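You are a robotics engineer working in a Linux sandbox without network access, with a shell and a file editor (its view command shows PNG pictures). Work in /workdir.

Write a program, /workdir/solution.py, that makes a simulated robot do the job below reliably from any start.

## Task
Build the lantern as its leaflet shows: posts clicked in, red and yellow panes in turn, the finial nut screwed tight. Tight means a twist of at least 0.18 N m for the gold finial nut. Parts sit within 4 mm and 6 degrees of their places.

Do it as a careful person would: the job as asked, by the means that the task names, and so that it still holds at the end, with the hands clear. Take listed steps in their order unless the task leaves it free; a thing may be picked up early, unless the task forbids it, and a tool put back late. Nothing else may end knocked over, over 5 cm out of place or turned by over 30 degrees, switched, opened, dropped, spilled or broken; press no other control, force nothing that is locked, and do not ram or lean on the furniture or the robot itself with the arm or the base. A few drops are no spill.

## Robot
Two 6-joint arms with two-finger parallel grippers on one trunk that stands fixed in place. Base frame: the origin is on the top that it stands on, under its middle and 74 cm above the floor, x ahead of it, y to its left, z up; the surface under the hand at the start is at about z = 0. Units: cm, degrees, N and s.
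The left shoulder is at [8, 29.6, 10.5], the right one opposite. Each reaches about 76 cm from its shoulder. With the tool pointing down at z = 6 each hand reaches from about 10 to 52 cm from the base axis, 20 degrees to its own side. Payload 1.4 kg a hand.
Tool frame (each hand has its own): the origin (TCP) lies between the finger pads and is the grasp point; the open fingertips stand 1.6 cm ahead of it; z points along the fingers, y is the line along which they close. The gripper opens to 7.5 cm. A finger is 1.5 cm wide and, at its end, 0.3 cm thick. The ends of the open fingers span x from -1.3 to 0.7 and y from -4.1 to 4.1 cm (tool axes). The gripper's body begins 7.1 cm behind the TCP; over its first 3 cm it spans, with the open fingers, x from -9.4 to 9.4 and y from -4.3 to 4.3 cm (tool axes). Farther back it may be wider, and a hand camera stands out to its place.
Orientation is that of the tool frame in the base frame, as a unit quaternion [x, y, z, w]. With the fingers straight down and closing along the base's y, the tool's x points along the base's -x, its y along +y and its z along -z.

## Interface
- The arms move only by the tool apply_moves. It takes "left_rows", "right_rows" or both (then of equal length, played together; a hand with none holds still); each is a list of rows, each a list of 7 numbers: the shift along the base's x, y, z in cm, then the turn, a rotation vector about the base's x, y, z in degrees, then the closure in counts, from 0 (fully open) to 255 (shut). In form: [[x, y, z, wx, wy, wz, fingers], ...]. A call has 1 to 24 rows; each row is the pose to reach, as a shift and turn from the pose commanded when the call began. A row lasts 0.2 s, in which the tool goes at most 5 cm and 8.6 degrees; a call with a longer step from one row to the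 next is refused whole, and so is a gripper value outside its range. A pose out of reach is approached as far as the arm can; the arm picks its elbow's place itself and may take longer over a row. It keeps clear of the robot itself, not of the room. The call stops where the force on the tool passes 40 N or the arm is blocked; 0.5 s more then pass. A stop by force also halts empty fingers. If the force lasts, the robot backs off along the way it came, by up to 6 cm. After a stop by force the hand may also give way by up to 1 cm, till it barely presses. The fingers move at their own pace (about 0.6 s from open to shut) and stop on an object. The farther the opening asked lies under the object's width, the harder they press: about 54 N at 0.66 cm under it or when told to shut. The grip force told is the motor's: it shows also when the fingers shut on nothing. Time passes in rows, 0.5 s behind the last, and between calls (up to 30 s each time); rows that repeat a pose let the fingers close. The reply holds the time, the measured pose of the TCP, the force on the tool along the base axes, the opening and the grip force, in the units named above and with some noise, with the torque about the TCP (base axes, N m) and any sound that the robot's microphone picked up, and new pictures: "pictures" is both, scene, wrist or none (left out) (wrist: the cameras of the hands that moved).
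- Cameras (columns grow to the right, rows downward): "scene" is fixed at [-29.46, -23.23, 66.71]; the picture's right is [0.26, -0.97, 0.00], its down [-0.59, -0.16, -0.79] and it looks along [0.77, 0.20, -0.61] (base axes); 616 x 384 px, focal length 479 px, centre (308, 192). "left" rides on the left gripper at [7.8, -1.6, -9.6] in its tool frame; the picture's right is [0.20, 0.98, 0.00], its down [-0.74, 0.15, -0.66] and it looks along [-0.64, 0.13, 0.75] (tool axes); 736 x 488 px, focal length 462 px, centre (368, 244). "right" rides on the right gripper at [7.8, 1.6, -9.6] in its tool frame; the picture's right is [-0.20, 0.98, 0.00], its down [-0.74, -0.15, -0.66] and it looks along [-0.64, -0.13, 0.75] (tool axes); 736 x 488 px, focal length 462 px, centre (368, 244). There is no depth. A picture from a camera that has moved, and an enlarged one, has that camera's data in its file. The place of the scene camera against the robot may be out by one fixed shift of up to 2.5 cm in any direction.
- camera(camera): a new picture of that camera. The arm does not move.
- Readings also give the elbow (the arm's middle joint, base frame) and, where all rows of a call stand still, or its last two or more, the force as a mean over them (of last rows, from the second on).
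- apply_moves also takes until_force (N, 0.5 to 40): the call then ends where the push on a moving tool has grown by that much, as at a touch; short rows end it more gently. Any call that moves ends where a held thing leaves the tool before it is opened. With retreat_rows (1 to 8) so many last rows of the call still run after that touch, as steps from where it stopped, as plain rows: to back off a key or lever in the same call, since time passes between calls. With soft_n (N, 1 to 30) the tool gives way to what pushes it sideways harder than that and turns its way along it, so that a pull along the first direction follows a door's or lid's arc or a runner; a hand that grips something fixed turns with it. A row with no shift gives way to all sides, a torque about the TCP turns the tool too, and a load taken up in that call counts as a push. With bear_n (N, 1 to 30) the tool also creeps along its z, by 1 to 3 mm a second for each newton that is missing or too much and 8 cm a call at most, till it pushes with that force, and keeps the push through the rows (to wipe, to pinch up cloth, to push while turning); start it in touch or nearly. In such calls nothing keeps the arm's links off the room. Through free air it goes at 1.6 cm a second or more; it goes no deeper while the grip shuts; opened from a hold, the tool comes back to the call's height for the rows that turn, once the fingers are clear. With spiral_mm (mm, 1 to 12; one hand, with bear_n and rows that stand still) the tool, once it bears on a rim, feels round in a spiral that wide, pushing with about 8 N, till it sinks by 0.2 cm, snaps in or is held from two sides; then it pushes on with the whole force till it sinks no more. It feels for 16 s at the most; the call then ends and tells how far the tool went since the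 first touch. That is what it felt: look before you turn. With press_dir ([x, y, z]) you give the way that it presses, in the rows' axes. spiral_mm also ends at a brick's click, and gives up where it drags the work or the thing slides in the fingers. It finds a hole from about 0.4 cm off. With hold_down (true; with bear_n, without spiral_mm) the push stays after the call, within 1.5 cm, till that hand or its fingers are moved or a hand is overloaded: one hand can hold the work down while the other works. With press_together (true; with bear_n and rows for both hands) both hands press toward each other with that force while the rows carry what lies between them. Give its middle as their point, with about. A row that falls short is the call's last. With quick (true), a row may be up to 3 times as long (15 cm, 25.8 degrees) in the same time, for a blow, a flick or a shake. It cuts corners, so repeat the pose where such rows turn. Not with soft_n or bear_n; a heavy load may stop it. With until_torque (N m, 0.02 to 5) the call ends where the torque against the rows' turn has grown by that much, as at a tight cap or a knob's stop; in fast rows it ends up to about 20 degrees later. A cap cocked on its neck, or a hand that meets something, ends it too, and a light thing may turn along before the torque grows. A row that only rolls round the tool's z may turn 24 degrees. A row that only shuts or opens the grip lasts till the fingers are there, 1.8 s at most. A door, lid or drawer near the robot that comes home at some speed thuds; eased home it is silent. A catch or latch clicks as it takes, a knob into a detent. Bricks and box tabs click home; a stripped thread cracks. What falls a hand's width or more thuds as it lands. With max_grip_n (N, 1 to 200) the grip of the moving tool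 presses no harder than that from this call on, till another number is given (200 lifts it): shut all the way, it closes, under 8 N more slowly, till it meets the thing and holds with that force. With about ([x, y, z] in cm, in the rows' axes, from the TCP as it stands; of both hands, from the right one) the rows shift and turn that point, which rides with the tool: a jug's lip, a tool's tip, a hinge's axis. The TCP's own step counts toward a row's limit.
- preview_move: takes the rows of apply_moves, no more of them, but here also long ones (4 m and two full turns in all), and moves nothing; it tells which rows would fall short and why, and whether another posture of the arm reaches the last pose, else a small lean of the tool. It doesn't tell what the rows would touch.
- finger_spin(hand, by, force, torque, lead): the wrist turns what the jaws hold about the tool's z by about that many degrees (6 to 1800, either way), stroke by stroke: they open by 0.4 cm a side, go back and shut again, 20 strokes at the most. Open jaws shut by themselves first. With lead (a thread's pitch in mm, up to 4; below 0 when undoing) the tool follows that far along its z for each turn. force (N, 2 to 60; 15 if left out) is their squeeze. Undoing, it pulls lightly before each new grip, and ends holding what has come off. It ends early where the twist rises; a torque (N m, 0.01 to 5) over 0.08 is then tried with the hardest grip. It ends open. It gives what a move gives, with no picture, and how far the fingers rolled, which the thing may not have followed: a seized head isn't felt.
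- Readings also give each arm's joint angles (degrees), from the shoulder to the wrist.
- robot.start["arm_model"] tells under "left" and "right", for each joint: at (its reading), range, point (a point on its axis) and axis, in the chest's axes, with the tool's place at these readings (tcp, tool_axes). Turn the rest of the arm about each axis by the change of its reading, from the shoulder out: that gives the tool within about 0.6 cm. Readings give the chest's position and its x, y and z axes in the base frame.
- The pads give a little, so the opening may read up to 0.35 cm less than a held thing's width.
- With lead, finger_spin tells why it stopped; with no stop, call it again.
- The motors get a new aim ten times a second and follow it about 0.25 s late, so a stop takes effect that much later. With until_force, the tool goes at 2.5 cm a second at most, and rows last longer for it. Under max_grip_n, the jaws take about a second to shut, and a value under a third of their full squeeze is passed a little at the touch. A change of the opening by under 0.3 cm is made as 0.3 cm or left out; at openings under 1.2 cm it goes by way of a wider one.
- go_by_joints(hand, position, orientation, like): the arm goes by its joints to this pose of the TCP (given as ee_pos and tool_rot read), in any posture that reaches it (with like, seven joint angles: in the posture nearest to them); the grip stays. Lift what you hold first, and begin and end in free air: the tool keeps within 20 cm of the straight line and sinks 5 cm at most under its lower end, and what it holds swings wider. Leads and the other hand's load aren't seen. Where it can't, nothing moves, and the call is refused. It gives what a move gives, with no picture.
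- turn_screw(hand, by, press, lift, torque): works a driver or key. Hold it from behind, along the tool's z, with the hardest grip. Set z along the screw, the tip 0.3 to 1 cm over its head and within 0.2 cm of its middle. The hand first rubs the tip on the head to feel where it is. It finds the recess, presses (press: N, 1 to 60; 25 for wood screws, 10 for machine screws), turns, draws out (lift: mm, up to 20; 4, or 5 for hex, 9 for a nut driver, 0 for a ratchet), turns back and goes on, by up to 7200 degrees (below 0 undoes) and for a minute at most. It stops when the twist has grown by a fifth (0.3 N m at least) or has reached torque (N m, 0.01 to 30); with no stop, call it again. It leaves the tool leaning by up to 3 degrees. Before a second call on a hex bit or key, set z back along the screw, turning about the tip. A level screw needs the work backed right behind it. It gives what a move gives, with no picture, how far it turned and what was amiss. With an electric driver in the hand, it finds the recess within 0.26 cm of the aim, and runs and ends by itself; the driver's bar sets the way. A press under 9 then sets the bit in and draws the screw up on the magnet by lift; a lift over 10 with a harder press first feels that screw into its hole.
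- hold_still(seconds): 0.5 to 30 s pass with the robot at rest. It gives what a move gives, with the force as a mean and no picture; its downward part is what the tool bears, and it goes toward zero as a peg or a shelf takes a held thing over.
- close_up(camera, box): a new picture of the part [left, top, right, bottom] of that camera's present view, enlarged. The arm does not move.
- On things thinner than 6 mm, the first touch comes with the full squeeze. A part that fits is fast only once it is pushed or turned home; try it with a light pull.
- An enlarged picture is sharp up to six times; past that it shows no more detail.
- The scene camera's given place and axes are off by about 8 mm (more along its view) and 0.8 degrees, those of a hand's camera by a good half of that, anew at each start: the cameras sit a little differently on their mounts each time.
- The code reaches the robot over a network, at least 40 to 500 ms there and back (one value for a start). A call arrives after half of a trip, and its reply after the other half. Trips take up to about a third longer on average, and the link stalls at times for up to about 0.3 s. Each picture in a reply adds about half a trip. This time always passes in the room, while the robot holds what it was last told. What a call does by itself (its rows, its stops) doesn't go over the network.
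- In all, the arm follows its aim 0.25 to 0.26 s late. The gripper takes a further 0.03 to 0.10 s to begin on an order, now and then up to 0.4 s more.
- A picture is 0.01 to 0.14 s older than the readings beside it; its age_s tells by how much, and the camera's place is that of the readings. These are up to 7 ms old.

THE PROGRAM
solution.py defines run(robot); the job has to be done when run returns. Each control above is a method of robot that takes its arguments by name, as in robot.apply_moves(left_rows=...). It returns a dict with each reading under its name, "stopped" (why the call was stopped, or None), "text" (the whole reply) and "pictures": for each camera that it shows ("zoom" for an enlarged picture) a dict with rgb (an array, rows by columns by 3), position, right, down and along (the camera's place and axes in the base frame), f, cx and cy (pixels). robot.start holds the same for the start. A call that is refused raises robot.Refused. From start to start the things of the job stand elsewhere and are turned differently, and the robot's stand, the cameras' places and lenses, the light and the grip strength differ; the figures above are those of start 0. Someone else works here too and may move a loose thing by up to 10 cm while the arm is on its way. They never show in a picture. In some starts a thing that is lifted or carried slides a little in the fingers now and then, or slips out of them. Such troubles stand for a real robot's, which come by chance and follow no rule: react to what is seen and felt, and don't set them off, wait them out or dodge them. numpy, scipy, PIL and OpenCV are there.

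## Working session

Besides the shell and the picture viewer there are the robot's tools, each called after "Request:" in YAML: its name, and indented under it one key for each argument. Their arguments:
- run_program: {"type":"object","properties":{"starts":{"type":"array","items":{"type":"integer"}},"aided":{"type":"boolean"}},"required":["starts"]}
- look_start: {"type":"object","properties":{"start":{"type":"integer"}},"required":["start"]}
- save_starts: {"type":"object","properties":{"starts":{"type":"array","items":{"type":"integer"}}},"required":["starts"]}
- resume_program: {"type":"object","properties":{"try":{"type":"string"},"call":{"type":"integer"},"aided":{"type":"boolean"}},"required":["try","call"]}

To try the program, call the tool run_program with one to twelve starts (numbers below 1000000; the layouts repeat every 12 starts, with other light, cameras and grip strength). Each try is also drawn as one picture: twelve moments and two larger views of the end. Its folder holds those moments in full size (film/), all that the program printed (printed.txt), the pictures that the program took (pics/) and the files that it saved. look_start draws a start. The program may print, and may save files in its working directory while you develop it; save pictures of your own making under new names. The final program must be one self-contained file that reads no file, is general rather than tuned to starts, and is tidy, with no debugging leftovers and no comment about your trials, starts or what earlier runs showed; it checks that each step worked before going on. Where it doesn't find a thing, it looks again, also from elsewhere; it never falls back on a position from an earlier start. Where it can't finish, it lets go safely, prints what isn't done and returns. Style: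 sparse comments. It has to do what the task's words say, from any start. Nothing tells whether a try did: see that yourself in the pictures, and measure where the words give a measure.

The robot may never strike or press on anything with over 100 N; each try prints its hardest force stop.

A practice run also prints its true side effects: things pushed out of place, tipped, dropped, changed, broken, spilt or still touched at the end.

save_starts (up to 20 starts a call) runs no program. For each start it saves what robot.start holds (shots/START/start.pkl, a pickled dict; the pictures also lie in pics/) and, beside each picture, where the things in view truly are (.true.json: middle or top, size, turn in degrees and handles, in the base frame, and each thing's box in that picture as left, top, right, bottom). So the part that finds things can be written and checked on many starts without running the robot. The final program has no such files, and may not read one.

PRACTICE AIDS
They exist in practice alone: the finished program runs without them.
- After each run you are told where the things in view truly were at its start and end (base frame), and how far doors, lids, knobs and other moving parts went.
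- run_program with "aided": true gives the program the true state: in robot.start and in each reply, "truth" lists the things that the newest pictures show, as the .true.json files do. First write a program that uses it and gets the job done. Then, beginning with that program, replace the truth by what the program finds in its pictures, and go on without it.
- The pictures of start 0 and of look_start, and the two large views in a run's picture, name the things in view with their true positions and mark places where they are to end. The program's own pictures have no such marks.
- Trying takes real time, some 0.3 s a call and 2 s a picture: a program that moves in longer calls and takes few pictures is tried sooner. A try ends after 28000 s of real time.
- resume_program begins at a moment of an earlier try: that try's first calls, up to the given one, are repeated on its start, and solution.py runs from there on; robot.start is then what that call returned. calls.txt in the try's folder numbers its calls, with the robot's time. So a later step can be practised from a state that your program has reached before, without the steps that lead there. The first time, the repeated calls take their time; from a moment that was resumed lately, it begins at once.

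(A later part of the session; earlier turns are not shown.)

```bash
cd /workdir && cat src/e_plan.py src/f_survey.py | tail -c +29901; cat src/e_find.py; cat w/aid.py | head -120
```

```text
# --------------------------------------------------------------- searching

TABLE_TONE = np.array([3.03, 0.16, 0.2])
CELL = 0.5
GROUND = np.stack(np.meshgrid(np.arange(-8, 74, CELL), np.arange(-58, 46, CELL), [0.], indexing="ij"), -1)[:, :, 0]
HEAP = np.stack(np.meshgrid(*[np.arange(-17, 17, CELL)] * 2, np.arange(-0.25, 13, CELL), indexing="ij"), -1)
KIN = {"wood": ("wood", "post", "hole"), "white": ("white", "grey", "cream"),
       **dict.fromkeys(("red", "gold", "pane"), ("red", "yellow", "gold"))}
LYING = {"nut": pose((-1.75, 0, 1.36), ry(99)), "post": pose((-4.5, 0, 0.675), ry(90)),
         **dict.fromkeys(("red", "yellow"), pose((-4.55, 0, 0.2), ry(90) @ rz(90)))}


def ramp(v, a, b):
    return np.clip((v - a) / (b - a), 0, 1)


class Shot(View):
    """A picture kept for searching, with the arms masked out and its pixels sorted by colour."""

    def __init__(self, picture, arm):
        self.arm, self.q = arm, arm.q
        super().__init__(picture, Node(None, arm.camera.world()))
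        for other in arm.room.arms:
            P, r = other.balls(other.q[None])
            uv, C = self.project(P[0])
            for at, depth, radius in zip(uv, C[:, 2], r + (0.25 if other is arm else 1.5)):
                if depth > radius + 1 and np.abs(at).max() < 5000:
                    cv2.circle(self.open, tuple(at.astype(int).tolist()), int(self.f * radius / depth), 0, -1)
        table, some = TABLE_TONE, tone(self.rgb[::4, ::4][self.open[::4, ::4] > 0])
        for wide in (2, 1.5, 1):
            near = (np.abs(some - table) < wide * np.array([0.15, 0.05, 0.05])).all(1)
            table = np.median(some[near], 0) if near.sum() > 400 else table
        b, r, y = np.moveaxis(tone(self.rgb) - table.astype(np.float32), -1, 0)
        gold = ramp(y, 0.17, 0.33) * ramp(r - y, 0.5, 0.25)
        red = ramp(r, 0.42, 0.62) * (1 - gold)
        wood = ramp(r, 0.06, 0.15) * ramp(r, 0.75, 0.55) * ramp(b, -0.12, -0.25) * ramp(y, 0.25, 0.1)
        white = ramp(b - 1.5 * y - r, 0.14, 0.3) * ramp(b, -0.2, -0.05)
        self.colour = {name: np.round(255 * share).astype(np.uint8)
                       for name, share in dict(gold=gold, red=red, pane=gold + red, wood=wood, white=white).items()}

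    def colours(self, name, X):
        """How much the points have this colour, and whether they are in the picture."""
        uv, C = self.project(X)
        shown = self.shows(uv, C)
        return sample(self.colour[name], uv) / 255 * shown, shown


def spots(xs, ys, zs):
    return np.array([(x, y, z) for x in xs for y in ys for z in np.atleast_1d(zs)], float)


def border(x, y, z):
    return np.r_[spots(np.linspace(-x, x, 5), (-y, y), z), spots((-x, x), np.linspace(-y, y, 5), z)]


def hexagon(r, z):
    corners = lathe([(z, r)], 6)
    return np.concatenate([corners + s * (np.roll(corners, 1, 0) - corners) for s in (0, 1 / 3, 2 / 3)])


def roof_stencil(z):
    return [("red", np.r_[lathe([(z + 1.5, 7.8)], 6) @ rz(6).T, lathe([(z + 1.5, 7.8)], 6) @ rz(-6).T,
                          lathe([(z + 1.5, 6.5), (z + 1.5, 4)], 6) @ rz(30).T], True),
            ("gold", lathe([(z + 3.6, 1.2)], 6), True), ("red", hexagon(10.6, z + 1.5), False)]


def lying_pane(colour):
    return Pattern([(colour, spots((-3.8, -1.5, 1.5, 3.8), (-1.9, 1.9), 0.4), True), (colour, border(5.5, 3.5, 0.4), False)],
                   range(0, 180, 8), [T @ LYING["red"] for T in TWOFOLD])


# A stencil lists points that have, or have not, a colour. It is tried at each heading; a match stands for one of the poses.
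Pattern = namedtuple("Pattern", "stencil headings poses")
AS_IS, TWOFOLD, SIXFOLD = (list(pose(R=rz(np.arange(n) * 360 / n))) for n in (1, 2, 6))
PATTERNS = {
    "base": Pattern([("wood", np.r_[hexagon(8, DECK), hexagon(4.5, DECK)], True), ("wood", hexagon(11.3, 1.3), False)],
                    range(0, 60, 6), SIXFOLD),
    "roofed": Pattern(roof_stencil(ROOF_SEAT), range(0, 60, 6), SIXFOLD),
    "roof": Pattern(roof_stencil(0), range(0, 60, 6), AS_IS),
    "post rack": Pattern([("white", border(5.2, 8.7, 2), True), ("white", border(7.3, 10.8, 2), False),
                          ("wood", spots((-3.5, 3.5), (-7, 0, 7), (4, 7)), True)], range(0, 180, 5), TWOFOLD),
    "pane rack": Pattern([("white", border(7.3, 8.8, 2), True), ("white", border(9.3, 10.8, 2), False),
                          ("pane", spots((-6, -2.6, 2.6, 6), (-7.5, 0, 7.5), (4, 8)), True)], range(0, 180, 5), TWOFOLD),
    "ring": Pattern([("white", lathe([(4.4, 1.25)], 8), True), ("white", lathe([(4.4, 3.2), (0, 3.6)], 12), False)], [0], AS_IS),
    "nut": Pattern([("gold", lathe([(1.5, 0.6)], 6), True), ("pane", lathe([(1.5, 3), (1.5, 4)], 12), False),
                    ("white", lathe([(0, 3)], 12), False)], [0], AS_IS + [pose(R=rz(a)) @ LYING["nut"] for a in range(0, 360, 30)]),
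    "post": Pattern([("wood", spots(np.linspace(-3.8, 3.8, 7), [0], 0.7), True), ("wood", border(5.6, 1.8, 0.7), False)],
                    range(0, 180, 6), [T @ LYING["post"] for T in TWOFOLD]),
    "red": lying_pane("red"), "yellow": lying_pane("gold")}


def agreement(pattern, mean):
    """How well a stencil matches, given a function that tells the mean share of a colour at some of its points."""
    return np.prod([0.03 + mean(colour, P) if wanted else (1 - mean(colour, P)) ** 2 for colour, P, wanted in pattern.stencil], 0)


def scan(shots, pattern, allowed, n=5):
    """The poses of the best few matches of a stencil on the table."""
    layers, best, yaw = {}, np.zeros(GROUND.shape[:2]), np.zeros(GROUND.shape[:2])
    for colour, z in {(colour, z) for colour, P, _ in pattern.stencil for z in P[:, 2]}:
        value, shown = np.sum([shot.colours(colour, GROUND + (0, 0, z)) for shot in shots], 0)
        layers[colour, z] = np.pad(cv2.GaussianBlur((value / (shown + 0.2)).astype(np.float32), (0, 0), 0.7), 40)
    w, h = best.shape
    for a in pattern.headings:
        def mean(colour, P):
            cells = np.round(P @ rz(a).T / CELL).astype(int) + 40
            return sum(layers[colour, z][i:i + w, j:j + h] for (i, j, _), z in zip(cells, P[:, 2])) / len(P)

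        score = agreement(pattern, mean)
        yaw[score > best] = a
        best = np.maximum(best, score)
    best, found = best * allowed, []
    least = 0.25 * best.max()
    while len(found) < n and best.max() > least:
        at = np.unravel_index(np.argmax(best), best.shape)
        found.append(pose(GROUND[at], rz(yaw[at])))
        best[norm(GROUND - GROUND[at], axis=2) < 3] = 0
    return found


def unexplained(shots, colour, X, things):
    """How much the points in space have this colour, in the shots where no known thing hides them or has it too."""
    total, kin = np.zeros((2, *X.shape[:-1])), [MATERIAL[name] for name in KIN[colour]]
    for shot in shots:
        sight = (X - shot.camera.place).reshape(-1, 3)
        far, material, _ = cast(shot.camera.place, unit(sight), things)
        total += np.array(shot.colours(colour, X)) * ((far > norm(sight, axis=1)) & ~np.isin(material, kin)).reshape(X.shape[:-1])
    return total[0] / (total[1] + 0.5) * (X[..., 2] > 0)


def scan_heap(shots, pattern, near, things, random, n=5):
    """Like scan, for a part that lies on something or leans against it near a place."""
    X = HEAP + near * (1, 1, 0)
    volumes = {colour: unexplained(shots, colour, X, things) for colour, _, _ in pattern.stencil}

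    def rate(T):
        def mean(colour, P):
            return map_coordinates(volumes[colour], np.moveaxis((apply(T, P) - X[0, 0, 0]) / CELL, -1, 0), order=1).mean(-1)

        return agreement(pattern, mean)

    def moved(T, cm, tries):
        twist = random.normal(0, cm / 4 * (len(pattern.headings) > 1), (len(T) * tries, 3))
        return T[:, None] @ pose(random.normal(0, cm, (len(T), tries, 3)), expm(twist).reshape(-1, tries, 3, 3))

    colour, P, _ = pattern.stencil[0]
    weight = volumes[colour].ravel() ** 4 + 1e-9
    seeds = X.reshape(-1, 3)[random.choice(len(weight), 20000, p=weight / weight.sum())]
    R = expm(random.normal(0, 3 * (len(pattern.headings) > 1), seeds.shape))
    T = pose(seeds - R @ P.mean(0), R)
    T = T[np.argsort(-rate(T))[:150]]
    for cm in np.geomspace(0.8, 0.15, 14):
        T = np.concatenate([T[:, None], moved(T, cm, 25)], 1)
        T = T[np.arange(len(T)), rate(T).argmax(1)]
    T, found = T[np.argsort(-rate(T))], []
    while len(found) < n and len(T):
        found.append(T[0])
        T = T[cdist(apply(T, P).reshape(-1, 3), apply(T[0], P)).min(1).reshape(len(T), -1).max(1) > 1.3]
    return found


def resting(node, cm, degrees):
    """The expected pose of a thing that can shift and turn on the table."""
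    A = np.kron(np.eye(2), node.T[:3, :3])
    return node.T.copy(), A.T @ spread([cm, cm, 0.03], [0.1, 0.1, degrees]) @ A

# ---- development aids (never in the final file)
import pickle,time,traceback
from PIL import Image
LOG=[]
class Tap:
    def __init__(s,r): TAP[:]=[s];s.r=r;s.start=r.start;s.Refused=r.Refused;s.truth=r.start.get('truth');s.last=r.start;s.tag='';s.n=0;s.pics=0;s.hard=None
    def __getattr__(s,k):
        f=getattr(s.r,k)
        def g(**kw):
            o=f(**kw);s.n+=1
            if 'time' in o: s.last=o
            h=[l for l in o.get('text','').split('\n') if 'hardest press' in l]
            if h and h!=s.hard:
                s.hard=h;print('  PRESS',s.n,k,h,{a:o.get(a) for a in ('left_joint angles','right_joint angles','left_elbow','right_elbow','left_ee_pos','right_ee_pos')},[l[:250] for l in o['text'].split('\n') if not l.startswith(('left_','right_','chest','time','stops so')) and 'allow a turn' not in l],[f.name for f in traceback.extract_stack()[-6:-1]])
            if o.get('pictures'):
                s.truth=o.get('truth');s.pics+=1;_note(s.truth)
                if 0: LOG.append(dict(tag=s.tag,n=s.n,pictures={c:dict(p) for c,p in o['pictures'].items()},cam=kw.get('camera'),truth=o.get('truth'),last={a:b for a,b in s.last.items() if a not in('pictures','truth')}))
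            return o
        return g
def dump(robot): pickle.dump([dict(robot.start)]+LOG,open('log.pkl','wb'))
KINDS={'lantern base':'base','lantern roof':'roof','lantern post':'post','red lantern pane':'red','yellow lantern pane':'yellow','ring light':'ring','gold finial nut':'nut'}
def true_pose(t):
    k=KINDS[t['name']];c=np.array(t['centre'],float)
    if k=='nut' or t['tilt']>30: 
        R=rz(t["yaw"])@ry(t["tilt"]);return pose(c-R[:,2]*t['size'][2]/2,R)
    return pose([c[0],c[1],t['foot_top_z'][0]],rz(t['yaw']))
def truth_nodes(things): return [Node(KINDS[t['name']],true_pose(t)) for t in things or [] if t['name'] in KINDS]
def show(a,tag=''):
    r=a.reply;print(f"  [{a.robot.n}] {tag}",a.name,'lag',((a.reading-a.command)[:3,3]*10).round(1),'F',a.force,'tq',a.torque,'w',a.width,[l[:170] for l in r['text'].split('\n') if not l.startswith(('left_','right_','chest','time','stops so')) and 'allow a turn' not in l])
def keep(job,fit):
    V=[v for v,_ in fit.looks];N=list(set(n for t in list(fit.things)+[v.camera for v in V]+list(fit.free)+[t for _,T in fit.looks for t in T] for n in t.chain()));I={n:i for i,n in enumerate(N)};I[None]=None
    pickle.dump(dict(nodes=[(n.kind,n.T,I[n.parent]) for n in N],looks=[(v.key,I[v.camera],[I[t] for t in T]) for v,T in fit.looks],free={I[n]:x for n,x in fit.free.items()},things=[I[t] for t in fit.things],truth=TAP[0].truth),open(f'k{TAP[0].n:04d}.pkl','wb'))
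import builtins
def print0(*a,**k):
    if TAP and not getattr(TAP[0],'offline',0):
        with open('dbg.txt','a') as f: builtins.print(*a,file=f)
    else: builtins.print(*a,**k)
_vi=View.__init__
def _view_init(s,p,c):
    _vi(s,p,c);s.key=(np.round(p['position'],2).tolist(),float(p['f']),TAP[0].pics if TAP else 0)
View.__init__=_view_init;TAP=[]
def draw(fit,view):
    im=(255*(np.clip(view.rgb,0,255)/255)**.8).astype(np.uint8)
    for o,goal,value,reach,noise in getattr(fit,'jobs',[]):
        if o.view is not view: continue
        uv=view.project(o.points())[0];miss=goal-(uv*o.normal).sum(1)[:,None]
        hit=((np.abs(miss)<2.5*noise[:,None])&(value>.25)).any(1)
        for u,h in zip(uv,hit): cv2.circle(im,tuple(np.round(u*8).astype(int)),7,(0,255,0) if h else (0,0,255),-1,cv2.LINE_AA,3)
    return im
def report(job,fit,tag):
    n=TAP[0].n;s=[]
    for k,(view,tg) in enumerate(fit.looks):
        s.append('/'.join('%.2f:%d'%fit.support([t],view) for t in tg if t.parent is None or t.parent.kind=='palm')+' all %.2f:%d'%fit.support(None,view))
        Image.fromarray(draw(fit,view)).save(f'f{n:04d}_{k}_{tag.replace(" ","_")}.jpg',quality=88)
    mv=' '.join(f"{nd.kind}({apart(T0,nd.T)[0]*10:.1f},{apart(T0,nd.T)[1]:.1f})" for nd,(T0,_) in fit.free.items() if nd.parent is None or nd.parent.kind=='palm')
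    print(f'  [{n}] {tag}:',' | '.join(s),mv)
def true_of(job,node):
    if node is None: return None
    L=[t for t in TAP[0].truth or [] if KINDS.get(t['name'])==node.kind]
    if not L: return None
    c=apply(node.world(),[0,0,L[0]['size'][2]/2]);t=min(L,key=lambda t:norm(c-t['centre']));return (np.round(c-t['centre'],1).tolist(),t['centre'],t['yaw'],t['tilt'])
def rough_racks(room):
    for kinds,rack in ((('post',),'post rack'),(('red','yellow'),'pane rack')):
        P=room.of(*kinds);R=P[0].T[:3,:3];X=np.array([p.place for p in P])@R
        c=(X.min(0)+X.max(0))/2;c[2]=0;room.things.append(Node(rack,pose(R@c,R)))
def truth_setup(job,truth):
    room=job.room;room.things=truth_nodes(truth);rough_racks(room);room.widen(room.things);room.floor=0
    for p in room.of('post'): p.attach(room.of('post rack')[0])
    for p in room.of('red','yellow'): p.attach(room.of('pane rack')[0])
    job.survey.begun=True;job.base=room.of('base')[0];room.seats=[s for r in room.of('post rack','pane rack') for s in rack_seats(r)]
    for s in room.seats: s.part=min(room.of('post','red','yellow'),key=lambda p:norm(p.place-s.node.place));s.part.rest=s.part.T.copy()
    job.steps=lantern_seats(job.base,room.arms);room.seats+=job.steps
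import io,zlib,base64
class Saver(pickle.Pickler):
    def persistent_id(s,o):
        if isinstance(o,type) and globals().get(o.__name__) is o and o.__module__==Trouble.__module__: return ('c',o.__name__)
        if isinstance(o,Tap): return ('r',0)
        if isinstance(o,Hold): return ('h',[(k,v.index(o)) for k,v in HOLDS.items() if o in v][0])
        if isinstance(o,list):
            for k,v in SHAPE.items():
                if o is v: return ('s',k)
def dumps(o):
    b=io.BytesIO();Saver(b).dump(o);return b.getvalue()
def loads(b,robot=None):
    class L(pickle.Unpickler):
        def persistent_load(s,p): return {'c':lambda k:globals()[k],'r':lambda k:robot,'s':lambda k:SHAPE[k],'h':lambda k:HOLDS[k[0]][k[1]]}[p[0]](p[1])
    return L(io.BytesIO(b)).load()
def checkpoint(job):
    shots,job.survey.shots=job.survey.shots,[];r=TAP[0]
    for a in job.room.arms: a.reply=None
    open(f's{r.n:04d}.pkl','wb').write(dumps(job));job.survey.shots=shots;print(f'CHECKPOINT {r.n} t={r.last["time"]:.0f}')
    STOP[0]-=1
    if STOP[0]<0: raise Done()
STOP=[999]
def on_cut(a):
    print('  CUT',a.name,a.robot.n,'q',deg(a.q).round(),'tcp',a.hand.place,'cam',a.camera.place,'elbow',a.reply[a.name+'_elbow'],'F',a.force,[l[:200] for l in a.reply['text'].split('\n') if not l.startswith(('left_','right_','chest','time','stops so'))])
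def keep_survey(sv):
    if not TAP: return
    shots,sv.shots=sv.shots,[]
    for a in sv.room.arms: a.reply=None
    open(f'v{TAP[0].n:04d}.pkl','wb').write(dumps((sv,[(s.key,s.arm,s.q,s.camera.T,s.other_q) for s in shots])));sv.shots=shots
_si=Shot.__init__
def _shot_init(s,p,arm): _si(s,p,arm);s.other_q=arm.room.other(arm).q
Shot.__init__=_shot_init
def tell_plan(job,seat):
    p=job.plan;print(seat.kind.upper(),'' if p.seat is seat else 'DETOUR',p.seat.node.place.round(1),round(p.score,1),p.arm.name,'lean',angle(p.pick[:3,2],-UP).round(),angle(p.place[:3,2],-UP).round())
np.set_printoptions(suppress=True,precision=2,linewidth=200,legacy='1.25')
def keep_heap(sv,kind,place):
    if not TAP or 'offline' in vars(TAP[0]): return
    shots,sv.shots=sv.shots,[]
    for a in sv.room.arms: a.reply=None
    open(f'h{TAP[0].n:04d}.pkl','wb').write(dumps((sv,kind,place,[(s.key,s.arm,s.q,s.camera.T,s.other_q) for s in shots],dict(SEEN))));sv.shots=shots
SEEN={}
def found_of(sv,thing):
    if not sv.begun: return
    ok=thing in sv.room.things;print('FOUND' if ok else 'SEATED' if thing not in sv.room.lost else 'NOTFOUND',thing.kind,apply(thing.T,[0,0,4.5*(thing.kind in('post','red','yellow'))]).round(1),'tilt',round(angle(thing.axis,UP)),'head',round(heading(thing.axis)),SEEN.get(thing.kind))
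def _note(t):
    for x in t or []:
        if x['name'] in KINDS and KINDS[x['name']]!='base' and x['tilt']>4: SEEN[KINDS[x['name']]]=(x['centre'],x['yaw'],x['tilt'])
```

Request:
run_program:
  starts: [0,4,7,9,21,25,26,31]
  aided: true

```text
start 0: the program ran to its end; ended at 2941 s after 1154 calls; force stops 0; side effects: none; picture: runs/036_start0/film.png
truly, at the start (base frame, cm): lantern base middle [36.1, -14.3, 7.2], turned 63.0 degrees; red lantern pane middle [54.3, -3.2, 5.1], turned 3.0 degrees; yellow lantern pane middle [62.9, -2.8, 5.1], turned 3.0 degrees; red lantern pane middle [62.5, 4.7, 5.1], turned 3.0 degrees; yellow lantern pane middle [53.9, 4.2, 5.1], turned 3.0 degrees; red lantern pane middle [53.6, 11.7, 5.1], turned 3.0 degrees; yellow lantern pane middle [62.2, 12.2, 5.1], turned 3.0 degrees; ring light middle [19.6, 14.4, 2.2], turned -33.0 degrees; lantern roof middle [35.4, 17.9, 1.9], turned 0.0 degrees; lantern post middle [10.4, -12.5, 5.3], turned 1.0 degrees; lantern post middle [17.4, -12.4, 5.3], turned 1.0 degrees; lantern post middle [10.3, -5.5, 5.3], turned 1.0 degrees; lantern post middle [17.3, -5.4, 5.3], turned 1.0 degrees; lantern post middle [10.2, 1.5, 5.3], turned 1.0 degrees; lantern post middle [17.2, 1.6, 5.3], turned 1.0 degrees; gold finial nut middle [33.0, 5.2, 1.3], turned -111.0 degrees
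truly, at the end (base frame, cm): lantern base middle [29.2, 10.7, 8.7], turned -112.0 degrees; red lantern pane middle [54.3, -3.2, 5.1], turned 3.0 degrees; yellow lantern pane middle [62.9, -2.8, 5.1], turned 3.0 degrees; red lantern pane middle [62.5, 4.7, 5.1], turned 3.0 degrees; yellow lantern pane middle [53.9, 4.2, 5.1], turned 3.0 degrees; red lantern pane middle [53.6, 11.7, 5.1], turned 3.0 degrees; yellow lantern pane middle [62.2, 12.2, 5.1], turned 3.0 degrees; ring light middle [29.6, 10.7, 6.4], turned -16.0 degrees; lantern roof middle [38.4, 19.0, 1.9], turned 4.0 degrees; lantern post middle [10.4, -12.5, 5.3], turned 1.0 degrees; lantern post middle [18.2, -9.9, 2.7], turned -89.0 degrees; lantern post middle [10.3, -5.5, 5.3], turned 1.0 degrees; lantern post middle [17.3, -5.4, 5.3], turned 0.0 degrees; lantern post middle [10.2, 1.5, 5.3], turned 1.0 degrees; lantern post middle [22.4, 9.7, 6.2], turned 147.0 degrees; gold finial nut middle [34.6, 4.8, 1.3], turned -32.0 degrees
Setback: test drop [121]
Setback: the base is not seen where it was [169]
Setback: the left arm was stopped on its way [181]
Setback: the left arm was stopped on its way [185]
Setback: the left arm was stopped on its way [197]
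Setback: the left arm was stopped on its way [204]
Setback: the post slipped out of the fingers [212]
Setback: the base is nowhere to be seen [377]
Setback: the base is nowhere to be seen [547]
Setback: the base is nowhere to be seen [712]
Setback: the base is nowhere to be seen [876]
Setback: the base is nowhere to be seen [1011]
Setback: the base is nowhere to be seen [1154]
Giving up: too many setbacks [1154]
Not done: post, post, post, post, post, red, red, red, yellow, yellow, yellow [1154]
cpu 402 MB 265 [1154]

start 4: the program ran to its end; ended at 1705 s after 840 calls; force stops 0; side effects: none; picture: runs/036_start4/film.png
truly, at the start (base frame, cm): lantern base middle [23.4, -10.6, 7.2], turned 94.0 degrees; red lantern pane middle [29.9, -33.0, 5.1], turned -89.0 degrees; yellow lantern pane middle [30.0, -41.6, 5.1], turned -89.0 degrees; red lantern pane middle [37.5, -41.5, 5.1], turned -89.0 degrees; yellow lantern pane middle [37.4, -32.9, 5.1], turned -89.0 degrees; red lantern pane middle [44.9, -32.8, 5.1], turned -89.0 degrees; yellow lantern pane middle [45.0, -41.4, 5.1], turned -89.0 degrees; ring light middle [49.8, 14.5, 2.2], turned -154.0 degrees; lantern roof middle [47.8, -15.4, 1.9], turned -100.0 degrees; lantern post middle [26.4, 20.6, 5.3], turned -91.0 degrees; lantern post middle [26.3, 13.6, 5.3], turned -91.0 degrees; lantern post middle [33.4, 20.4, 5.3], turned -91.0 degrees; lantern post middle [33.3, 13.4, 5.3], turned -91.0 degrees; lantern post middle [40.4, 20.3, 5.3], turned -91.0 degrees; lantern post middle [40.3, 13.3, 5.3], turned -91.0 degrees; gold finial nut middle [44.3, 2.8, 1.3], turned 176.0 degrees
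truly, at the end (base frame, cm): lantern base middle [23.4, -10.5, 7.2], turned 94.0 degrees; red lantern pane middle [17.4, -10.9, 5.7], turned 94.0 degrees; yellow lantern pane middle [30.0, -41.6, 5.1], turned -89.0 degrees; red lantern pane middle [53.5, -18.8, 1.8], turned 120.0 degrees; yellow lantern pane middle [37.4, -32.9, 5.1], turned -89.0 degrees; red lantern pane middle [26.8, -15.5, 5.7], turned 34.0 degrees; yellow lantern pane middle [45.0, -41.4, 5.1], turned -89.0 degrees; ring light middle [23.4, -10.4, 4.8], turned -161.0 degrees; lantern roof middle [47.8, -15.4, 1.9], turned -100.0 degrees; lantern post middle [17.0, -7.4, 5.9], turned 79.0 degrees; lantern post middle [22.9, -3.4, 5.9], turned -95.0 degrees; lantern post middle [17.5, -14.6, 5.9], turned -96.0 degrees; lantern post middle [29.4, -6.5, 5.9], turned -126.0 degrees; lantern post middle [24.0, -17.7, 5.9], turned 135.0 degrees; lantern post middle [29.9, -13.7, 5.9], turned -126.0 degrees; gold finial nut middle [44.3, 2.8, 1.3], turned 176.0 degrees
Setback: the ring is not seen where it was [59]
Setback: test drop [163]
Setback: test drop [313]
Setback: the post rack is not seen where it was [363]
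Setback: test drop [590]
Setback: no way to grasp the red and bring it in [691]
Setback: no way to grasp the red and bring it in [717]
Setback: no way to grasp the red and bring it in [737]
Setback: no way to grasp the red and bring it in [759]
Setback: no way to grasp the red and bring it in [779]
Setback: no way to grasp the red and bring it in [800]
Setback: no way to grasp the red and bring it in [820]
Giving up: too many setbacks [840]
Not done: red, yellow, yellow, yellow [840]
cpu 198 MB 252 [840]

start 7: the program ran to its end; ended at 2150 s after 956 calls; force stops 0; side effects: none; picture: runs/036_start7/film.png
truly, at the start (base frame, cm): lantern base middle [32.0, -11.0, 7.2], turned -90.0 degrees; red lantern pane middle [36.1, -26.1, 5.1], turned -102.0 degrees; yellow lantern pane middle [34.3, -34.5, 5.1], turned -102.0 degrees; red lantern pane middle [41.7, -36.1, 5.1], turned -102.0 degrees; yellow lantern pane middle [43.5, -27.7, 5.1], turned -102.0 degrees; red lantern pane middle [50.8, -29.3, 5.1], turned -102.0 degrees; yellow lantern pane middle [49.0, -37.7, 5.1], turned -102.0 degrees; ring light middle [16.7, -4.5, 2.2], turned 152.0 degrees; lantern roof middle [50.7, -10.6, 1.9], turned -90.0 degrees; lantern post middle [29.2, 22.1, 5.3], turned -108.0 degrees; lantern post middle [27.0, 15.5, 5.3], turned -108.0 degrees; lantern post middle [35.8, 19.9, 5.3], turned -108.0 degrees; lantern post middle [33.6, 13.3, 5.3], turned -108.0 degrees; lantern post middle [42.5, 17.7, 5.3], turned -108.0 degrees; lantern post middle [40.2, 11.1, 5.3], turned -108.0 degrees; gold finial nut middle [54.6, 17.9, 1.3], turned -147.0 degrees
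truly, at the end (base frame, cm): lantern base middle [32.9, -9.5, 7.2], turned -90.0 degrees; red lantern pane middle [36.1, -26.1, 5.1], turned -102.0 degrees; yellow lantern pane middle [34.3, -34.5, 5.1], turned -102.0 degrees; red lantern pane middle [41.7, -36.1, 5.1], turned -102.0 degrees; yellow lantern pane middle [43.5, -27.7, 5.1], turned -102.0 degrees; red lantern pane middle [50.8, -29.3, 5.1], turned -102.0 degrees; yellow lantern pane middle [49.0, -37.7, 5.1], turned -102.0 degrees; ring light middle [32.0, -12.6, 4.5], turned 155.0 degrees; lantern roof middle [50.7, -10.6, 1.9], turned -90.0 degrees; lantern post middle [29.2, 22.1, 5.3], turned -108.0 degrees; lantern post middle [27.0, 15.5, 5.3], turned -108.0 degrees; lantern post middle [35.8, 19.9, 5.3], turned -108.0 degrees; lantern post middle [33.6, 13.3, 5.3], turned -108.0 degrees; lantern post middle [42.5, 17.7, 5.3], turned -108.0 degrees; lantern post middle [40.2, 11.1, 5.3], turned -108.0 degrees; gold finial nut middle [54.6, 17.9, 1.3], turned -147.0 degrees
Setback: the base is not seen where it was [76]
Setback: no way to grasp the ring and bring it in [205]
Setback: no way to grasp the ring and bring it in [330]
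Setback: no way to grasp the ring and bring it in [453]
Setback: no way to grasp the ring and bring it in [582]
Setback: no way to grasp the ring and bring it in [708]
Setback: no way to grasp the ring and bring it in [832]
Setback: no way to grasp the ring and bring it in [956]
Giving up: too many setbacks [956]
Not done: ring, post, post, post, post, post, post, red, red, red, yellow, yellow, yellow [956]
cpu 136 MB 253 [956]

start 9: the program ran to its end; ended at 1490 s after 839 calls; force stops 0; side effects: none; picture: runs/036_start9/film.png
truly, at the start (base frame, cm): lantern base middle [20.9, -9.4, 7.2], turned -140.0 degrees; red lantern pane middle [23.7, -27.6, 5.1], turned -95.0 degrees; yellow lantern pane middle [23.0, -36.2, 5.1], turned -95.0 degrees; red lantern pane middle [30.5, -36.8, 5.1], turned -95.0 degrees; yellow lantern pane middle [31.2, -28.2, 5.1], turned -95.0 degrees; red lantern pane middle [38.6, -28.8, 5.1], turned -95.0 degrees; yellow lantern pane middle [37.9, -37.4, 5.1], turned -95.0 degrees; ring light middle [14.3, 9.7, 2.2], turned -109.0 degrees; lantern roof middle [46.7, -11.1, 1.9], turned -95.0 degrees; lantern post middle [28.2, 25.3, 5.3], turned -104.0 degrees; lantern post middle [26.5, 18.5, 5.3], turned -104.0 degrees; lantern post middle [35.0, 23.6, 5.3], turned -104.0 degrees; lantern post middle [33.3, 16.8, 5.3], turned -104.0 degrees; lantern post middle [41.8, 22.0, 5.3], turned -104.0 degrees; lantern post middle [40.1, 15.2, 5.3], turned -104.0 degrees; gold finial nut middle [51.4, 4.1, 1.3], turned -100.0 degrees
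truly, at the end (base frame, cm): lantern base middle [23.5, -0.8, 7.2], turned -134.0 degrees; red lantern pane middle [39.5, -23.2, 1.5], turned 65.0 degrees; yellow lantern pane middle [23.0, -36.2, 5.1], turned -95.0 degrees; red lantern pane middle [17.7, -2.5, 5.7], turned 106.0 degrees; yellow lantern pane middle [31.2, -28.2, 5.1], turned -95.0 degrees; red lantern pane middle [25.1, 5.2, 5.7], turned -14.0 degrees; yellow lantern pane middle [37.9, -37.4, 5.1], turned -95.0 degrees; ring light middle [23.6, -0.8, 4.8], turned 70.0 degrees; lantern roof middle [46.7, -11.1, 1.9], turned -95.0 degrees; lantern post middle [16.5, 0.9, 5.9], turned -165.0 degrees; lantern post middle [25.5, -7.8, 5.9], turned -134.0 degrees; lantern post middle [21.5, 6.1, 5.9], turned -144.0 degrees; lantern post middle [28.5, 4.3, 5.9], turned -104.0 degrees; lantern post middle [18.5, -6.0, 5.9], turned -175.0 degrees; lantern post middle [30.5, -2.6, 5.9], turned -39.0 degrees; gold finial nut middle [52.0, 4.1, 1.2], turned -27.0 degrees
Setback: test drop [156]
Setback: test drop [303]
Setback: test drop [587]
Setback: no way to grasp the red and bring it in [685]
Setback: no way to grasp the red and bring it in [707]
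Setback: no way to grasp the red and bring it in [729]
Setback: no way to grasp the red and bring it in [747]
Setback: no way to grasp the red and bring it in [778]
Setback: no way to grasp the red and bring it in [798]
Setback: no way to grasp the red and bring it in [818]
Giving up: too many setbacks [839]
Not done: red, yellow, yellow, yellow [839]
cpu 207 MB 263 [839]

start 21: the program ran to its end; ended at 1352 s after 716 calls; force stops 0; side effects: none; picture: runs/036_start21/film.png
truly, at the start (base frame, cm): lantern base middle [20.9, -9.4, 7.2], turned -140.0 degrees; red lantern pane middle [23.7, -27.6, 5.1], turned -95.0 degrees; yellow lantern pane middle [23.0, -36.2, 5.1], turned -95.0 degrees; red lantern pane middle [30.5, -36.8, 5.1], turned -95.0 degrees; yellow lantern pane middle [31.2, -28.2, 5.1], turned -95.0 degrees; red lantern pane middle [38.6, -28.8, 5.1], turned -95.0 degrees; yellow lantern pane middle [37.9, -37.4, 5.1], turned -95.0 degrees; ring light middle [14.3, 9.7, 2.2], turned -109.0 degrees; lantern roof middle [46.7, -11.1, 1.9], turned -95.0 degrees; lantern post middle [28.2, 25.3, 5.3], turned -104.0 degrees; lantern post middle [26.5, 18.5, 5.3], turned -104.0 degrees; lantern post middle [35.0, 23.6, 5.3], turned -104.0 degrees; lantern post middle [33.3, 16.8, 5.3], turned -104.0 degrees; lantern post middle [41.8, 22.0, 5.3], turned -104.0 degrees; lantern post middle [40.1, 15.2, 5.3], turned -104.0 degrees; gold finial nut middle [51.4, 4.1, 1.3], turned -100.0 degrees
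truly, at the end (base frame, cm): lantern base middle [20.9, -9.4, 7.2], turned -140.0 degrees; red lantern pane middle [26.7, -25.0, 2.2], turned -97.0 degrees; red lantern pane middle [15.0, -10.5, 5.7], turned 100.0 degrees; yellow lantern pane middle [31.5, -28.3, 5.0], turned -95.0 degrees; red lantern pane middle [25.1, -14.4, 5.7], turned -140.0 degrees; yellow lantern pane middle [37.9, -37.4, 5.1], turned -95.0 degrees; ring light middle [20.9, -9.3, 4.8], turned -55.0 degrees; lantern roof middle [46.7, -11.1, 1.9], turned -95.0 degrees; lantern post middle [22.1, -16.5, 5.9], turned -171.0 degrees; lantern post middle [27.7, -11.9, 5.9], turned -144.0 degrees; lantern post middle [14.1, -7.0, 5.9], turned 179.0 degrees; lantern post middle [26.4, -4.8, 5.9], turned -110.0 degrees; lantern post middle [15.4, -14.1, 5.9], turned 170.0 degrees; lantern post middle [19.6, -2.3, 5.9], turned -97.0 degrees; gold finial nut middle [51.4, 4.1, 1.3], turned -100.0 degrees; fork carton middle [26.0, 34.4, 2.8], turned -90.0 degrees
Setback: test drop [124]
Setback: test drop [275]
Setback: test drop [501]
Setback: no way to grasp the red and bring it in [561]
Setback: no way to grasp the red and bring it in [587]
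Setback: no way to grasp the red and bring it in [610]
Setback: no way to grasp the red and bring it in [632]
Setback: no way to grasp the red and bring it in [654]
Setback: no way to grasp the red and bring it in [675]
Setback: no way to grasp the red and bring it in [695]
Giving up: too many setbacks [716]
Not done: red, yellow, yellow, yellow [716]
cpu 165 MB 256 [716]

start 25: the program ran to its end; ended at 1984 s after 881 calls; force stops 0; side effects: none; picture: runs/036_start25/film.png
truly, at the start (base frame, cm): lantern base middle [19.8, -12.8, 7.2], turned 66.0 degrees; red lantern pane middle [28.9, -31.3, 5.1], turned -103.0 degrees; yellow lantern pane middle [26.9, -39.6, 5.1], turned -103.0 degrees; red lantern pane middle [34.2, -41.4, 5.1], turned -103.0 degrees; yellow lantern pane middle [36.2, -33.0, 5.1], turned -103.0 degrees; red lantern pane middle [43.5, -34.7, 5.1], turned -103.0 degrees; yellow lantern pane middle [41.5, -43.1, 5.1], turned -103.0 degrees; ring light middle [44.8, 6.5, 2.2], turned -24.0 degrees; lantern roof middle [47.3, -14.6, 1.9], turned -97.0 degrees; lantern post middle [18.2, 20.0, 5.3], turned -82.0 degrees; lantern post middle [19.2, 13.1, 5.3], turned -82.0 degrees; lantern post middle [25.1, 21.0, 5.3], turned -82.0 degrees; lantern post middle [26.1, 14.0, 5.3], turned -82.0 degrees; lantern post middle [32.1, 21.9, 5.3], turned -82.0 degrees; lantern post middle [33.0, 15.0, 5.3], turned -82.0 degrees; gold finial nut middle [14.4, 3.2, 1.3], turned 147.0 degrees
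truly, at the end (base frame, cm): lantern base middle [19.8, -12.8, 7.2], turned 66.0 degrees; red lantern pane middle [28.9, -31.3, 5.1], turned -103.0 degrees; yellow lantern pane middle [26.9, -39.6, 5.1], turned -103.0 degrees; red lantern pane middle [34.2, -41.4, 5.1], turned -103.0 degrees; yellow lantern pane middle [36.2, -33.0, 5.1], turned -103.0 degrees; red lantern pane middle [43.5, -34.7, 5.1], turned -103.0 degrees; yellow lantern pane middle [41.5, -43.1, 5.1], turned -103.0 degrees; ring light middle [19.8, -12.8, 4.8], turned -66.0 degrees; lantern roof middle [47.3, -14.6, 1.9], turned -97.0 degrees; lantern post middle [12.6, -13.6, 5.9], turned 105.0 degrees; lantern post middle [26.9, -12.0, 5.9], turned -104.0 degrees; lantern post middle [15.5, -7.0, 5.9], turned 34.0 degrees; lantern post middle [16.9, -19.4, 5.9], turned 0.0 degrees; lantern post middle [40.7, -7.2, 0.7], turned 113.0 degrees; lantern post middle [22.7, -6.2, 5.9], turned -124.0 degrees; gold finial nut middle [14.4, 3.2, 1.3], turned 147.0 degrees
Setback: test drop [123]
Setback: test drop [275]
Setback: the post does not sit right [401]
Setback: the post is not seen where it was [468]
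Setback: the post is not seen where it was [664]
Setback: no way to grasp the post and bring it in [732]
Setback: no way to grasp the post and bring it in [756]
Setback: no way to grasp the post and bring it in [779]
Setback: no way to grasp the post and bring it in [798]
Setback: no way to grasp the post and bring it in [820]
Setback: no way to grasp the post and bring it in [841]
Setback: no way to grasp the post and bring it in [861]
Giving up: too many setbacks [881]
Not done: post, red, red, red, yellow, yellow, yellow [881]
cpu 719 MB 273 [881]

start 26: the program ran to its end; ended at 1794 s after 817 calls; force stops 2, the hardest at 53 N; side effects: none; picture: runs/036_start26/film.png
truly, at the start (base frame, cm): lantern base middle [20.2, -7.9, 7.2], turned -54.0 degrees; red lantern pane middle [25.9, -26.9, 5.1], turned -97.0 degrees; yellow lantern pane middle [24.8, -35.5, 5.1], turned -97.0 degrees; red lantern pane middle [32.3, -36.4, 5.1], turned -97.0 degrees; yellow lantern pane middle [33.3, -27.8, 5.1], turned -97.0 degrees; red lantern pane middle [40.8, -28.7, 5.1], turned -97.0 degrees; yellow lantern pane middle [39.7, -37.3, 5.1], turned -97.0 degrees; ring light middle [19.0, 13.1, 2.2], turned 45.0 degrees; lantern roof middle [42.7, -7.0, 1.9], turned -86.0 degrees; lantern post middle [29.5, 26.8, 5.3], turned -100.0 degrees; lantern post middle [28.3, 19.9, 5.3], turned -100.0 degrees; lantern post middle [36.4, 25.6, 5.3], turned -100.0 degrees; lantern post middle [35.2, 18.7, 5.3], turned -100.0 degrees; lantern post middle [43.3, 24.4, 5.3], turned -100.0 degrees; lantern post middle [42.1, 17.5, 5.3], turned -100.0 degrees; gold finial nut middle [4.4, 12.1, 1.3], turned -74.0 degrees
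truly, at the end (base frame, cm): lantern base middle [26.6, 13.8, 9.0], turned 98.0 degrees; red lantern pane middle [29.8, -28.8, 5.1], turned -94.0 degrees; yellow lantern pane middle [33.2, -35.0, 4.4], turned -105.0 degrees; red lantern pane middle [36.9, -38.8, 5.6], turned -96.0 degrees; yellow lantern pane middle [37.6, -29.3, 5.0], turned -94.0 degrees; red lantern pane middle [45.1, -29.8, 5.0], turned -94.0 degrees; yellow lantern pane middle [44.1, -38.4, 5.1], turned -94.0 degrees; ring light middle [26.7, 14.2, 6.7], turned 165.0 degrees; lantern roof middle [42.8, -7.0, 1.9], turned -86.0 degrees; lantern post middle [33.4, 11.4, 7.5], turned -12.0 degrees; lantern post middle [20.0, 16.8, 8.1], turned 26.0 degrees; lantern post middle [38.8, 32.0, 0.7], turned -88.0 degrees; lantern post middle [21.0, 9.8, 6.5], turned 55.0 degrees; lantern post middle [27.7, 7.1, 6.2], turned -49.0 degrees; lantern post middle [32.4, 18.3, 9.0], turned -50.0 degrees; gold finial nut middle [4.4, 12.1, 1.3], turned -74.0 degrees
Setback: test drop [130]
Setback: test drop [272]
Setback: no way to grasp the post and bring it in [407]
Setback: the fingers did not get the post [490]
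Setback: no way to grasp the post and bring it in [616]
Setback: the post is not seen where it was [651]
Setback: the base is not seen where it was [719]
Setback: the right arm was stopped on its way [740]
Setback: the right arm was stopped on its way [758]
Setback: the right arm was stopped on its way [775]
Setback: the right arm was stopped on its way [790]
Setback: the right arm was stopped on its way [810]
Giving up: too many setbacks [810]
Not done: post, red, red, red, yellow, yellow, yellow [817]
cpu 290 MB 248 [817]

start 31: the program ran to its end; ended at 1744 s after 740 calls; force stops 1, the hardest at 47 N; side effects: lamp post is still touched; picture: runs/036_start31/film.png
truly, at the start (base frame, cm): lantern base middle [32.0, -11.0, 7.2], turned -90.0 degrees; red lantern pane middle [36.1, -26.1, 5.1], turned -102.0 degrees; yellow lantern pane middle [34.3, -34.5, 5.1], turned -102.0 degrees; red lantern pane middle [41.7, -36.1, 5.1], turned -102.0 degrees; yellow lantern pane middle [43.5, -27.7, 5.1], turned -102.0 degrees; red lantern pane middle [50.8, -29.3, 5.1], turned -102.0 degrees; yellow lantern pane middle [49.0, -37.7, 5.1], turned -102.0 degrees; ring light middle [16.7, -4.5, 2.2], turned 152.0 degrees; lantern roof middle [50.7, -10.6, 1.9], turned -90.0 degrees; lantern post middle [29.2, 22.1, 5.3], turned -108.0 degrees; lantern post middle [27.0, 15.5, 5.3], turned -108.0 degrees; lantern post middle [35.8, 19.9, 5.3], turned -108.0 degrees; lantern post middle [33.6, 13.3, 5.3], turned -108.0 degrees; lantern post middle [42.5, 17.7, 5.3], turned -108.0 degrees; lantern post middle [40.2, 11.1, 5.3], turned -108.0 degrees; gold finial nut middle [54.6, 17.9, 1.3], turned -147.0 degrees
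truly, at the end (base frame, cm): lantern base middle [30.9, 0.4, 7.2], turned -84.0 degrees; red lantern pane middle [36.1, -26.1, 5.1], turned -102.0 degrees; yellow lantern pane middle [34.3, -34.5, 5.1], turned -102.0 degrees; red lantern pane middle [41.7, -36.1, 5.1], turned -102.0 degrees; yellow lantern pane middle [43.5, -27.7, 5.1], turned -102.0 degrees; red lantern pane middle [50.8, -29.3, 5.1], turned -102.0 degrees; yellow lantern pane middle [49.0, -37.7, 5.1], turned -102.0 degrees; ring light middle [31.0, 0.3, 4.8], turned 26.0 degrees; lantern roof middle [50.7, -10.6, 1.9], turned -90.0 degrees; lantern post middle [25.1, -3.8, 5.9], turned -173.0 degrees; lantern post middle [30.2, 7.5, 5.9], turned -99.0 degrees; lantern post middle [29.5, 22.3, 8.6], turned -96.0 degrees; lantern post middle [34.9, 8.6, 0.7], turned 61.0 degrees; lantern post middle [24.4, 3.3, 5.9], turned -174.0 degrees; lantern post middle [36.8, 4.6, 5.9], turned -103.0 degrees; gold finial nut middle [54.6, 17.9, 1.3], turned -147.0 degrees
Setback: test drop [162]
Setback: test drop [312]
Setback: no way to grasp the post and bring it in [336]
Setback: no way to grasp the post and bring it in [357]
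Setback: the base is not seen where it was [458]
Setback: the base is not seen where it was [495]
Setback: the base is not seen where it was [544]
Setback: the base is not seen where it was [579]
Setback: the base is not seen where it was [617]
Giving up: too many setbacks [722]
Setback: the post rack is not seen where it was [728]
Setback: the post rack is not seen where it was [734]
Setback: the post rack is not seen where it was [740]
Not done: post, post, post, red, red, red, yellow, yellow, yellow [740]
cpu 402 MB 286 [740]
```

```bash
cd /workdir; cat w/log.sh; w/log.sh runs/036_start7 230 | grep -v "^  scan\|^  heap\|sighting" | head -70
```

```text
#!/bin/bash
# short view of a run's log
f=$1/log.txt; [ -f $f ] || f=$1/printed.txt
grep -v "scan\|sighting\|sweep\|^  CUT.*was asked" $f | sed "s/ None//g; s/\[\"stopped in row.*//; s/\['stopped in row.*/STOP/; s/ \[\]$//" | cut -c1-${2:-170}
mount left [  0.89 203.92]
mount right [  0.6  202.66]
calib 0.93 [0.77 1.03]
CHECKPOINT 48 t=95
RING  [ 31.8 -10.5   2.6] 8.4 left lean 35.0 35.0
  [51] glance ring: 0.98:123 all 0.98:123 palm(3.4,0.7) ring(0.1,0.0)
  [53] fix ring: 0.99:131 all 0.99:131 palm(3.9,0.8) ring(0.2,0.0)
  [55] fix ring: 1.00:120 all 1.00:120 palm(0.8,0.0) ring(0.5,0.0)
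  [57] closed left lag [ 0.3 -1.5 -0.3] F [-1.6  0.1  0.1] tq [-0.02  0.03  0.01] w 3.84
  watch 297 14.2 [[ 47. -32.  20.]] [   1.    6.   93.   59.   50. -111.]
  [62] fix base: 0.90:380/0.94:101 all 0.91:481 | 0.97:135/0.52:21 all 0.91:156 palm(3.3,0.9) palm(5.4,0.7) ring(1.2,0.3) base(0.3,0.1)
  [68] fix base: 0.94:398/0.96:99 all 0.94:498 | 0.98:131/0.71:30 all 0.93:162 palm(0.9,0.1) palm(0.7,0.1) ring(0.4,0.5) base(0.2,0.1)
  miss [0.11 0.56] ([-0.1, 0.3, 0.2], [31.8, -10.8, 16.7], 168.0, 1) ([-0.2, 0.5, -0.1], [32.0, -11.0, 7.2], -90.0, 0)
  [71] lower 10.9 at [-0.29 -0.19 11.76] left lag [-1.1 -0.6  6.8] F [ 2.8 -0.8  5.4] tq [0.09 0.03 0.01] w 3.82
  [72] lower -0.1 at [-0.35 -0.34  0.12] left lag [-4.6 -4.   8.4] F [-2.5 -2.1  2.3] tq [-0.02  0.09 -0.04] w 3.76
  [76] fix base: 0.34:483 all 0.29:585 | 0.22:110 all 0.27:141 palm(5.4,0.2) palm(3.0,0.4) base(1.8,0.1)
Setback: the base is not seen where it was
  review base 0.75 [1.5 0.6] [0.9 0.1]
  review pane rack 0.98 [0.2 0.1] [1. 1. 1. 1. 1. 1. 1.]
  review post rack 0.92 [0.1 0.1] [1.  0.9 0.9 0.8 0.9 0.9]
  review roof 0.93 [0.3 0.3] [0.9]
  review nut 0.79 [0.4 0.1] [0.9]
  seat ring [32.58 -9.15  2.59] 0.07650029259314187
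NOTFOUND ring [32.6 -9.2  2.6] tilt 0 head 53 ([32.0, -12.6, 4.5], 155.0, 90)
  seat ring [32.58 -9.15  2.59] 0.07885012695544298
NOTFOUND ring [32.6 -9.2  2.6] tilt 0 head 53 ([32.0, -12.6, 4.5], 155.0, 90)
  seat ring [32.58 -9.15  2.59] 0.06609102054517536
NOTFOUND ring [32.6 -9.2  2.6] tilt 0 head 53 ([32.0, -12.6, 4.5], 155.0, 90)
  seat ring [32.58 -9.15  2.59] 0.12437015511147793
NOTFOUND ring [32.6 -9.2  2.6] tilt 0 head 53 ([32.0, -12.6, 4.5], 155.0, 90)
CHECKPOINT 205 t=443
Setback: no way to grasp the ring and bring it in
  review base 0.82 [0.2 0.2] [0.8]
  review pane rack 0.92 [0.1 0.1] [1.  0.8 0.9 1.  1.  0.9 0.9]
  review post rack 0.91 [0.2 0.1] [1.  0.9 0.8 0.9 0.9 0.9 0.9]
  review roof 0.91 [0.2 0.1] [0.9]
  review nut 0.81 [0.2 0.6] [0.9]
  seat ring [32.62 -8.98  2.59] 0.08348521159722101
NOTFOUND ring [32.6 -9.2  2.6] tilt 0 head 53 ([32.0, -12.6, 4.5], 155.0, 90)
  seat ring [32.62 -8.98  2.59] 0.08056075259961273
NOTFOUND ring [32.6 -9.2  2.6] tilt 0 head 53 ([32.0, -12.6, 4.5], 155.0, 90)
  seat ring [32.62 -8.98  2.59] 0.07138626806706613
NOTFOUND ring [32.6 -9.2  2.6] tilt 0 head 53 ([32.0, -12.6, 4.5], 155.0, 90)
  seat ring [32.62 -8.98  2.59] 0.1244152376125358
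NOTFOUND ring [32.6 -9.2  2.6] tilt 0 head 53 ([32.0, -12.6, 4.5], 155.0, 90)
CHECKPOINT 330 t=736
Setback: no way to grasp the ring and bring it in
  review base 0.82 [0.3 0.1] [0.8]
  review pane rack 0.92 [0.2 0.2] [1.  0.9 0.9 0.9 0.9 1. ]
  review post rack 0.92 [0.5 0.3] [1.  0.9 0.9 0.9 1.  0.9 0.8]
  review roof 0.89 [0.1 0.2] [0.9]
  review nut 0.74 [0.2 0.6]
  seat ring [32.43 -9.18  2.58] 0.07316636003318436
NOTFOUND ring [32.6 -9.2  2.6] tilt 0 head 53 ([32.0, -12.6, 4.5], 155.0, 90)
  seat ring [32.43 -9.18  2.58] 0.09612019840609852
NOTFOUND ring [32.6 -9.2  2.6] tilt 0 head 53 ([32.0, -12.6, 4.5], 155.0, 90)
  seat ring [32.43 -9.18  2.58] 0.05914535596790685
NOTFOUND ring [32.6 -9.2  2.6] tilt 0 head 53 ([32.0, -12.6, 4.5], 155.0, 90)
  seat ring [32.43 -9.18  2.58] 0.0877661936328374
NOTFOUND ring [32.6 -9.2  2.6] tilt 0 head 53 ([32.0, -12.6, 4.5], 155.0, 90)
CHECKPOINT 453 t=1000
Setback: no way to grasp the ring and bring it in
  review base 0.89 [0.  0.1] [0.9]
  review pane rack 0.93 [0.1 0.2] [1.  0.9 0.9 0.8 1.  1.  0.9]
  review post rack 0.84 [0.3 0.1] [0.9 1.  0.8 0.8 0.8 0.8 0.8]
  review roof 0.84 [0.1 0.1] [0.9]
  review nut 0.78 [0.2 0.2] [0.9]
  seat ring [32.44 -9.15  2.57] 0.05838412497861979
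NOTFOUND ring [32.6 -9.2  2.6] tilt 0 head 53 ([32.0, -12.6, 4.5], 155.0, 90)
  seat ring [32.44 -9.15  2.57] 0.06817721326488684
```

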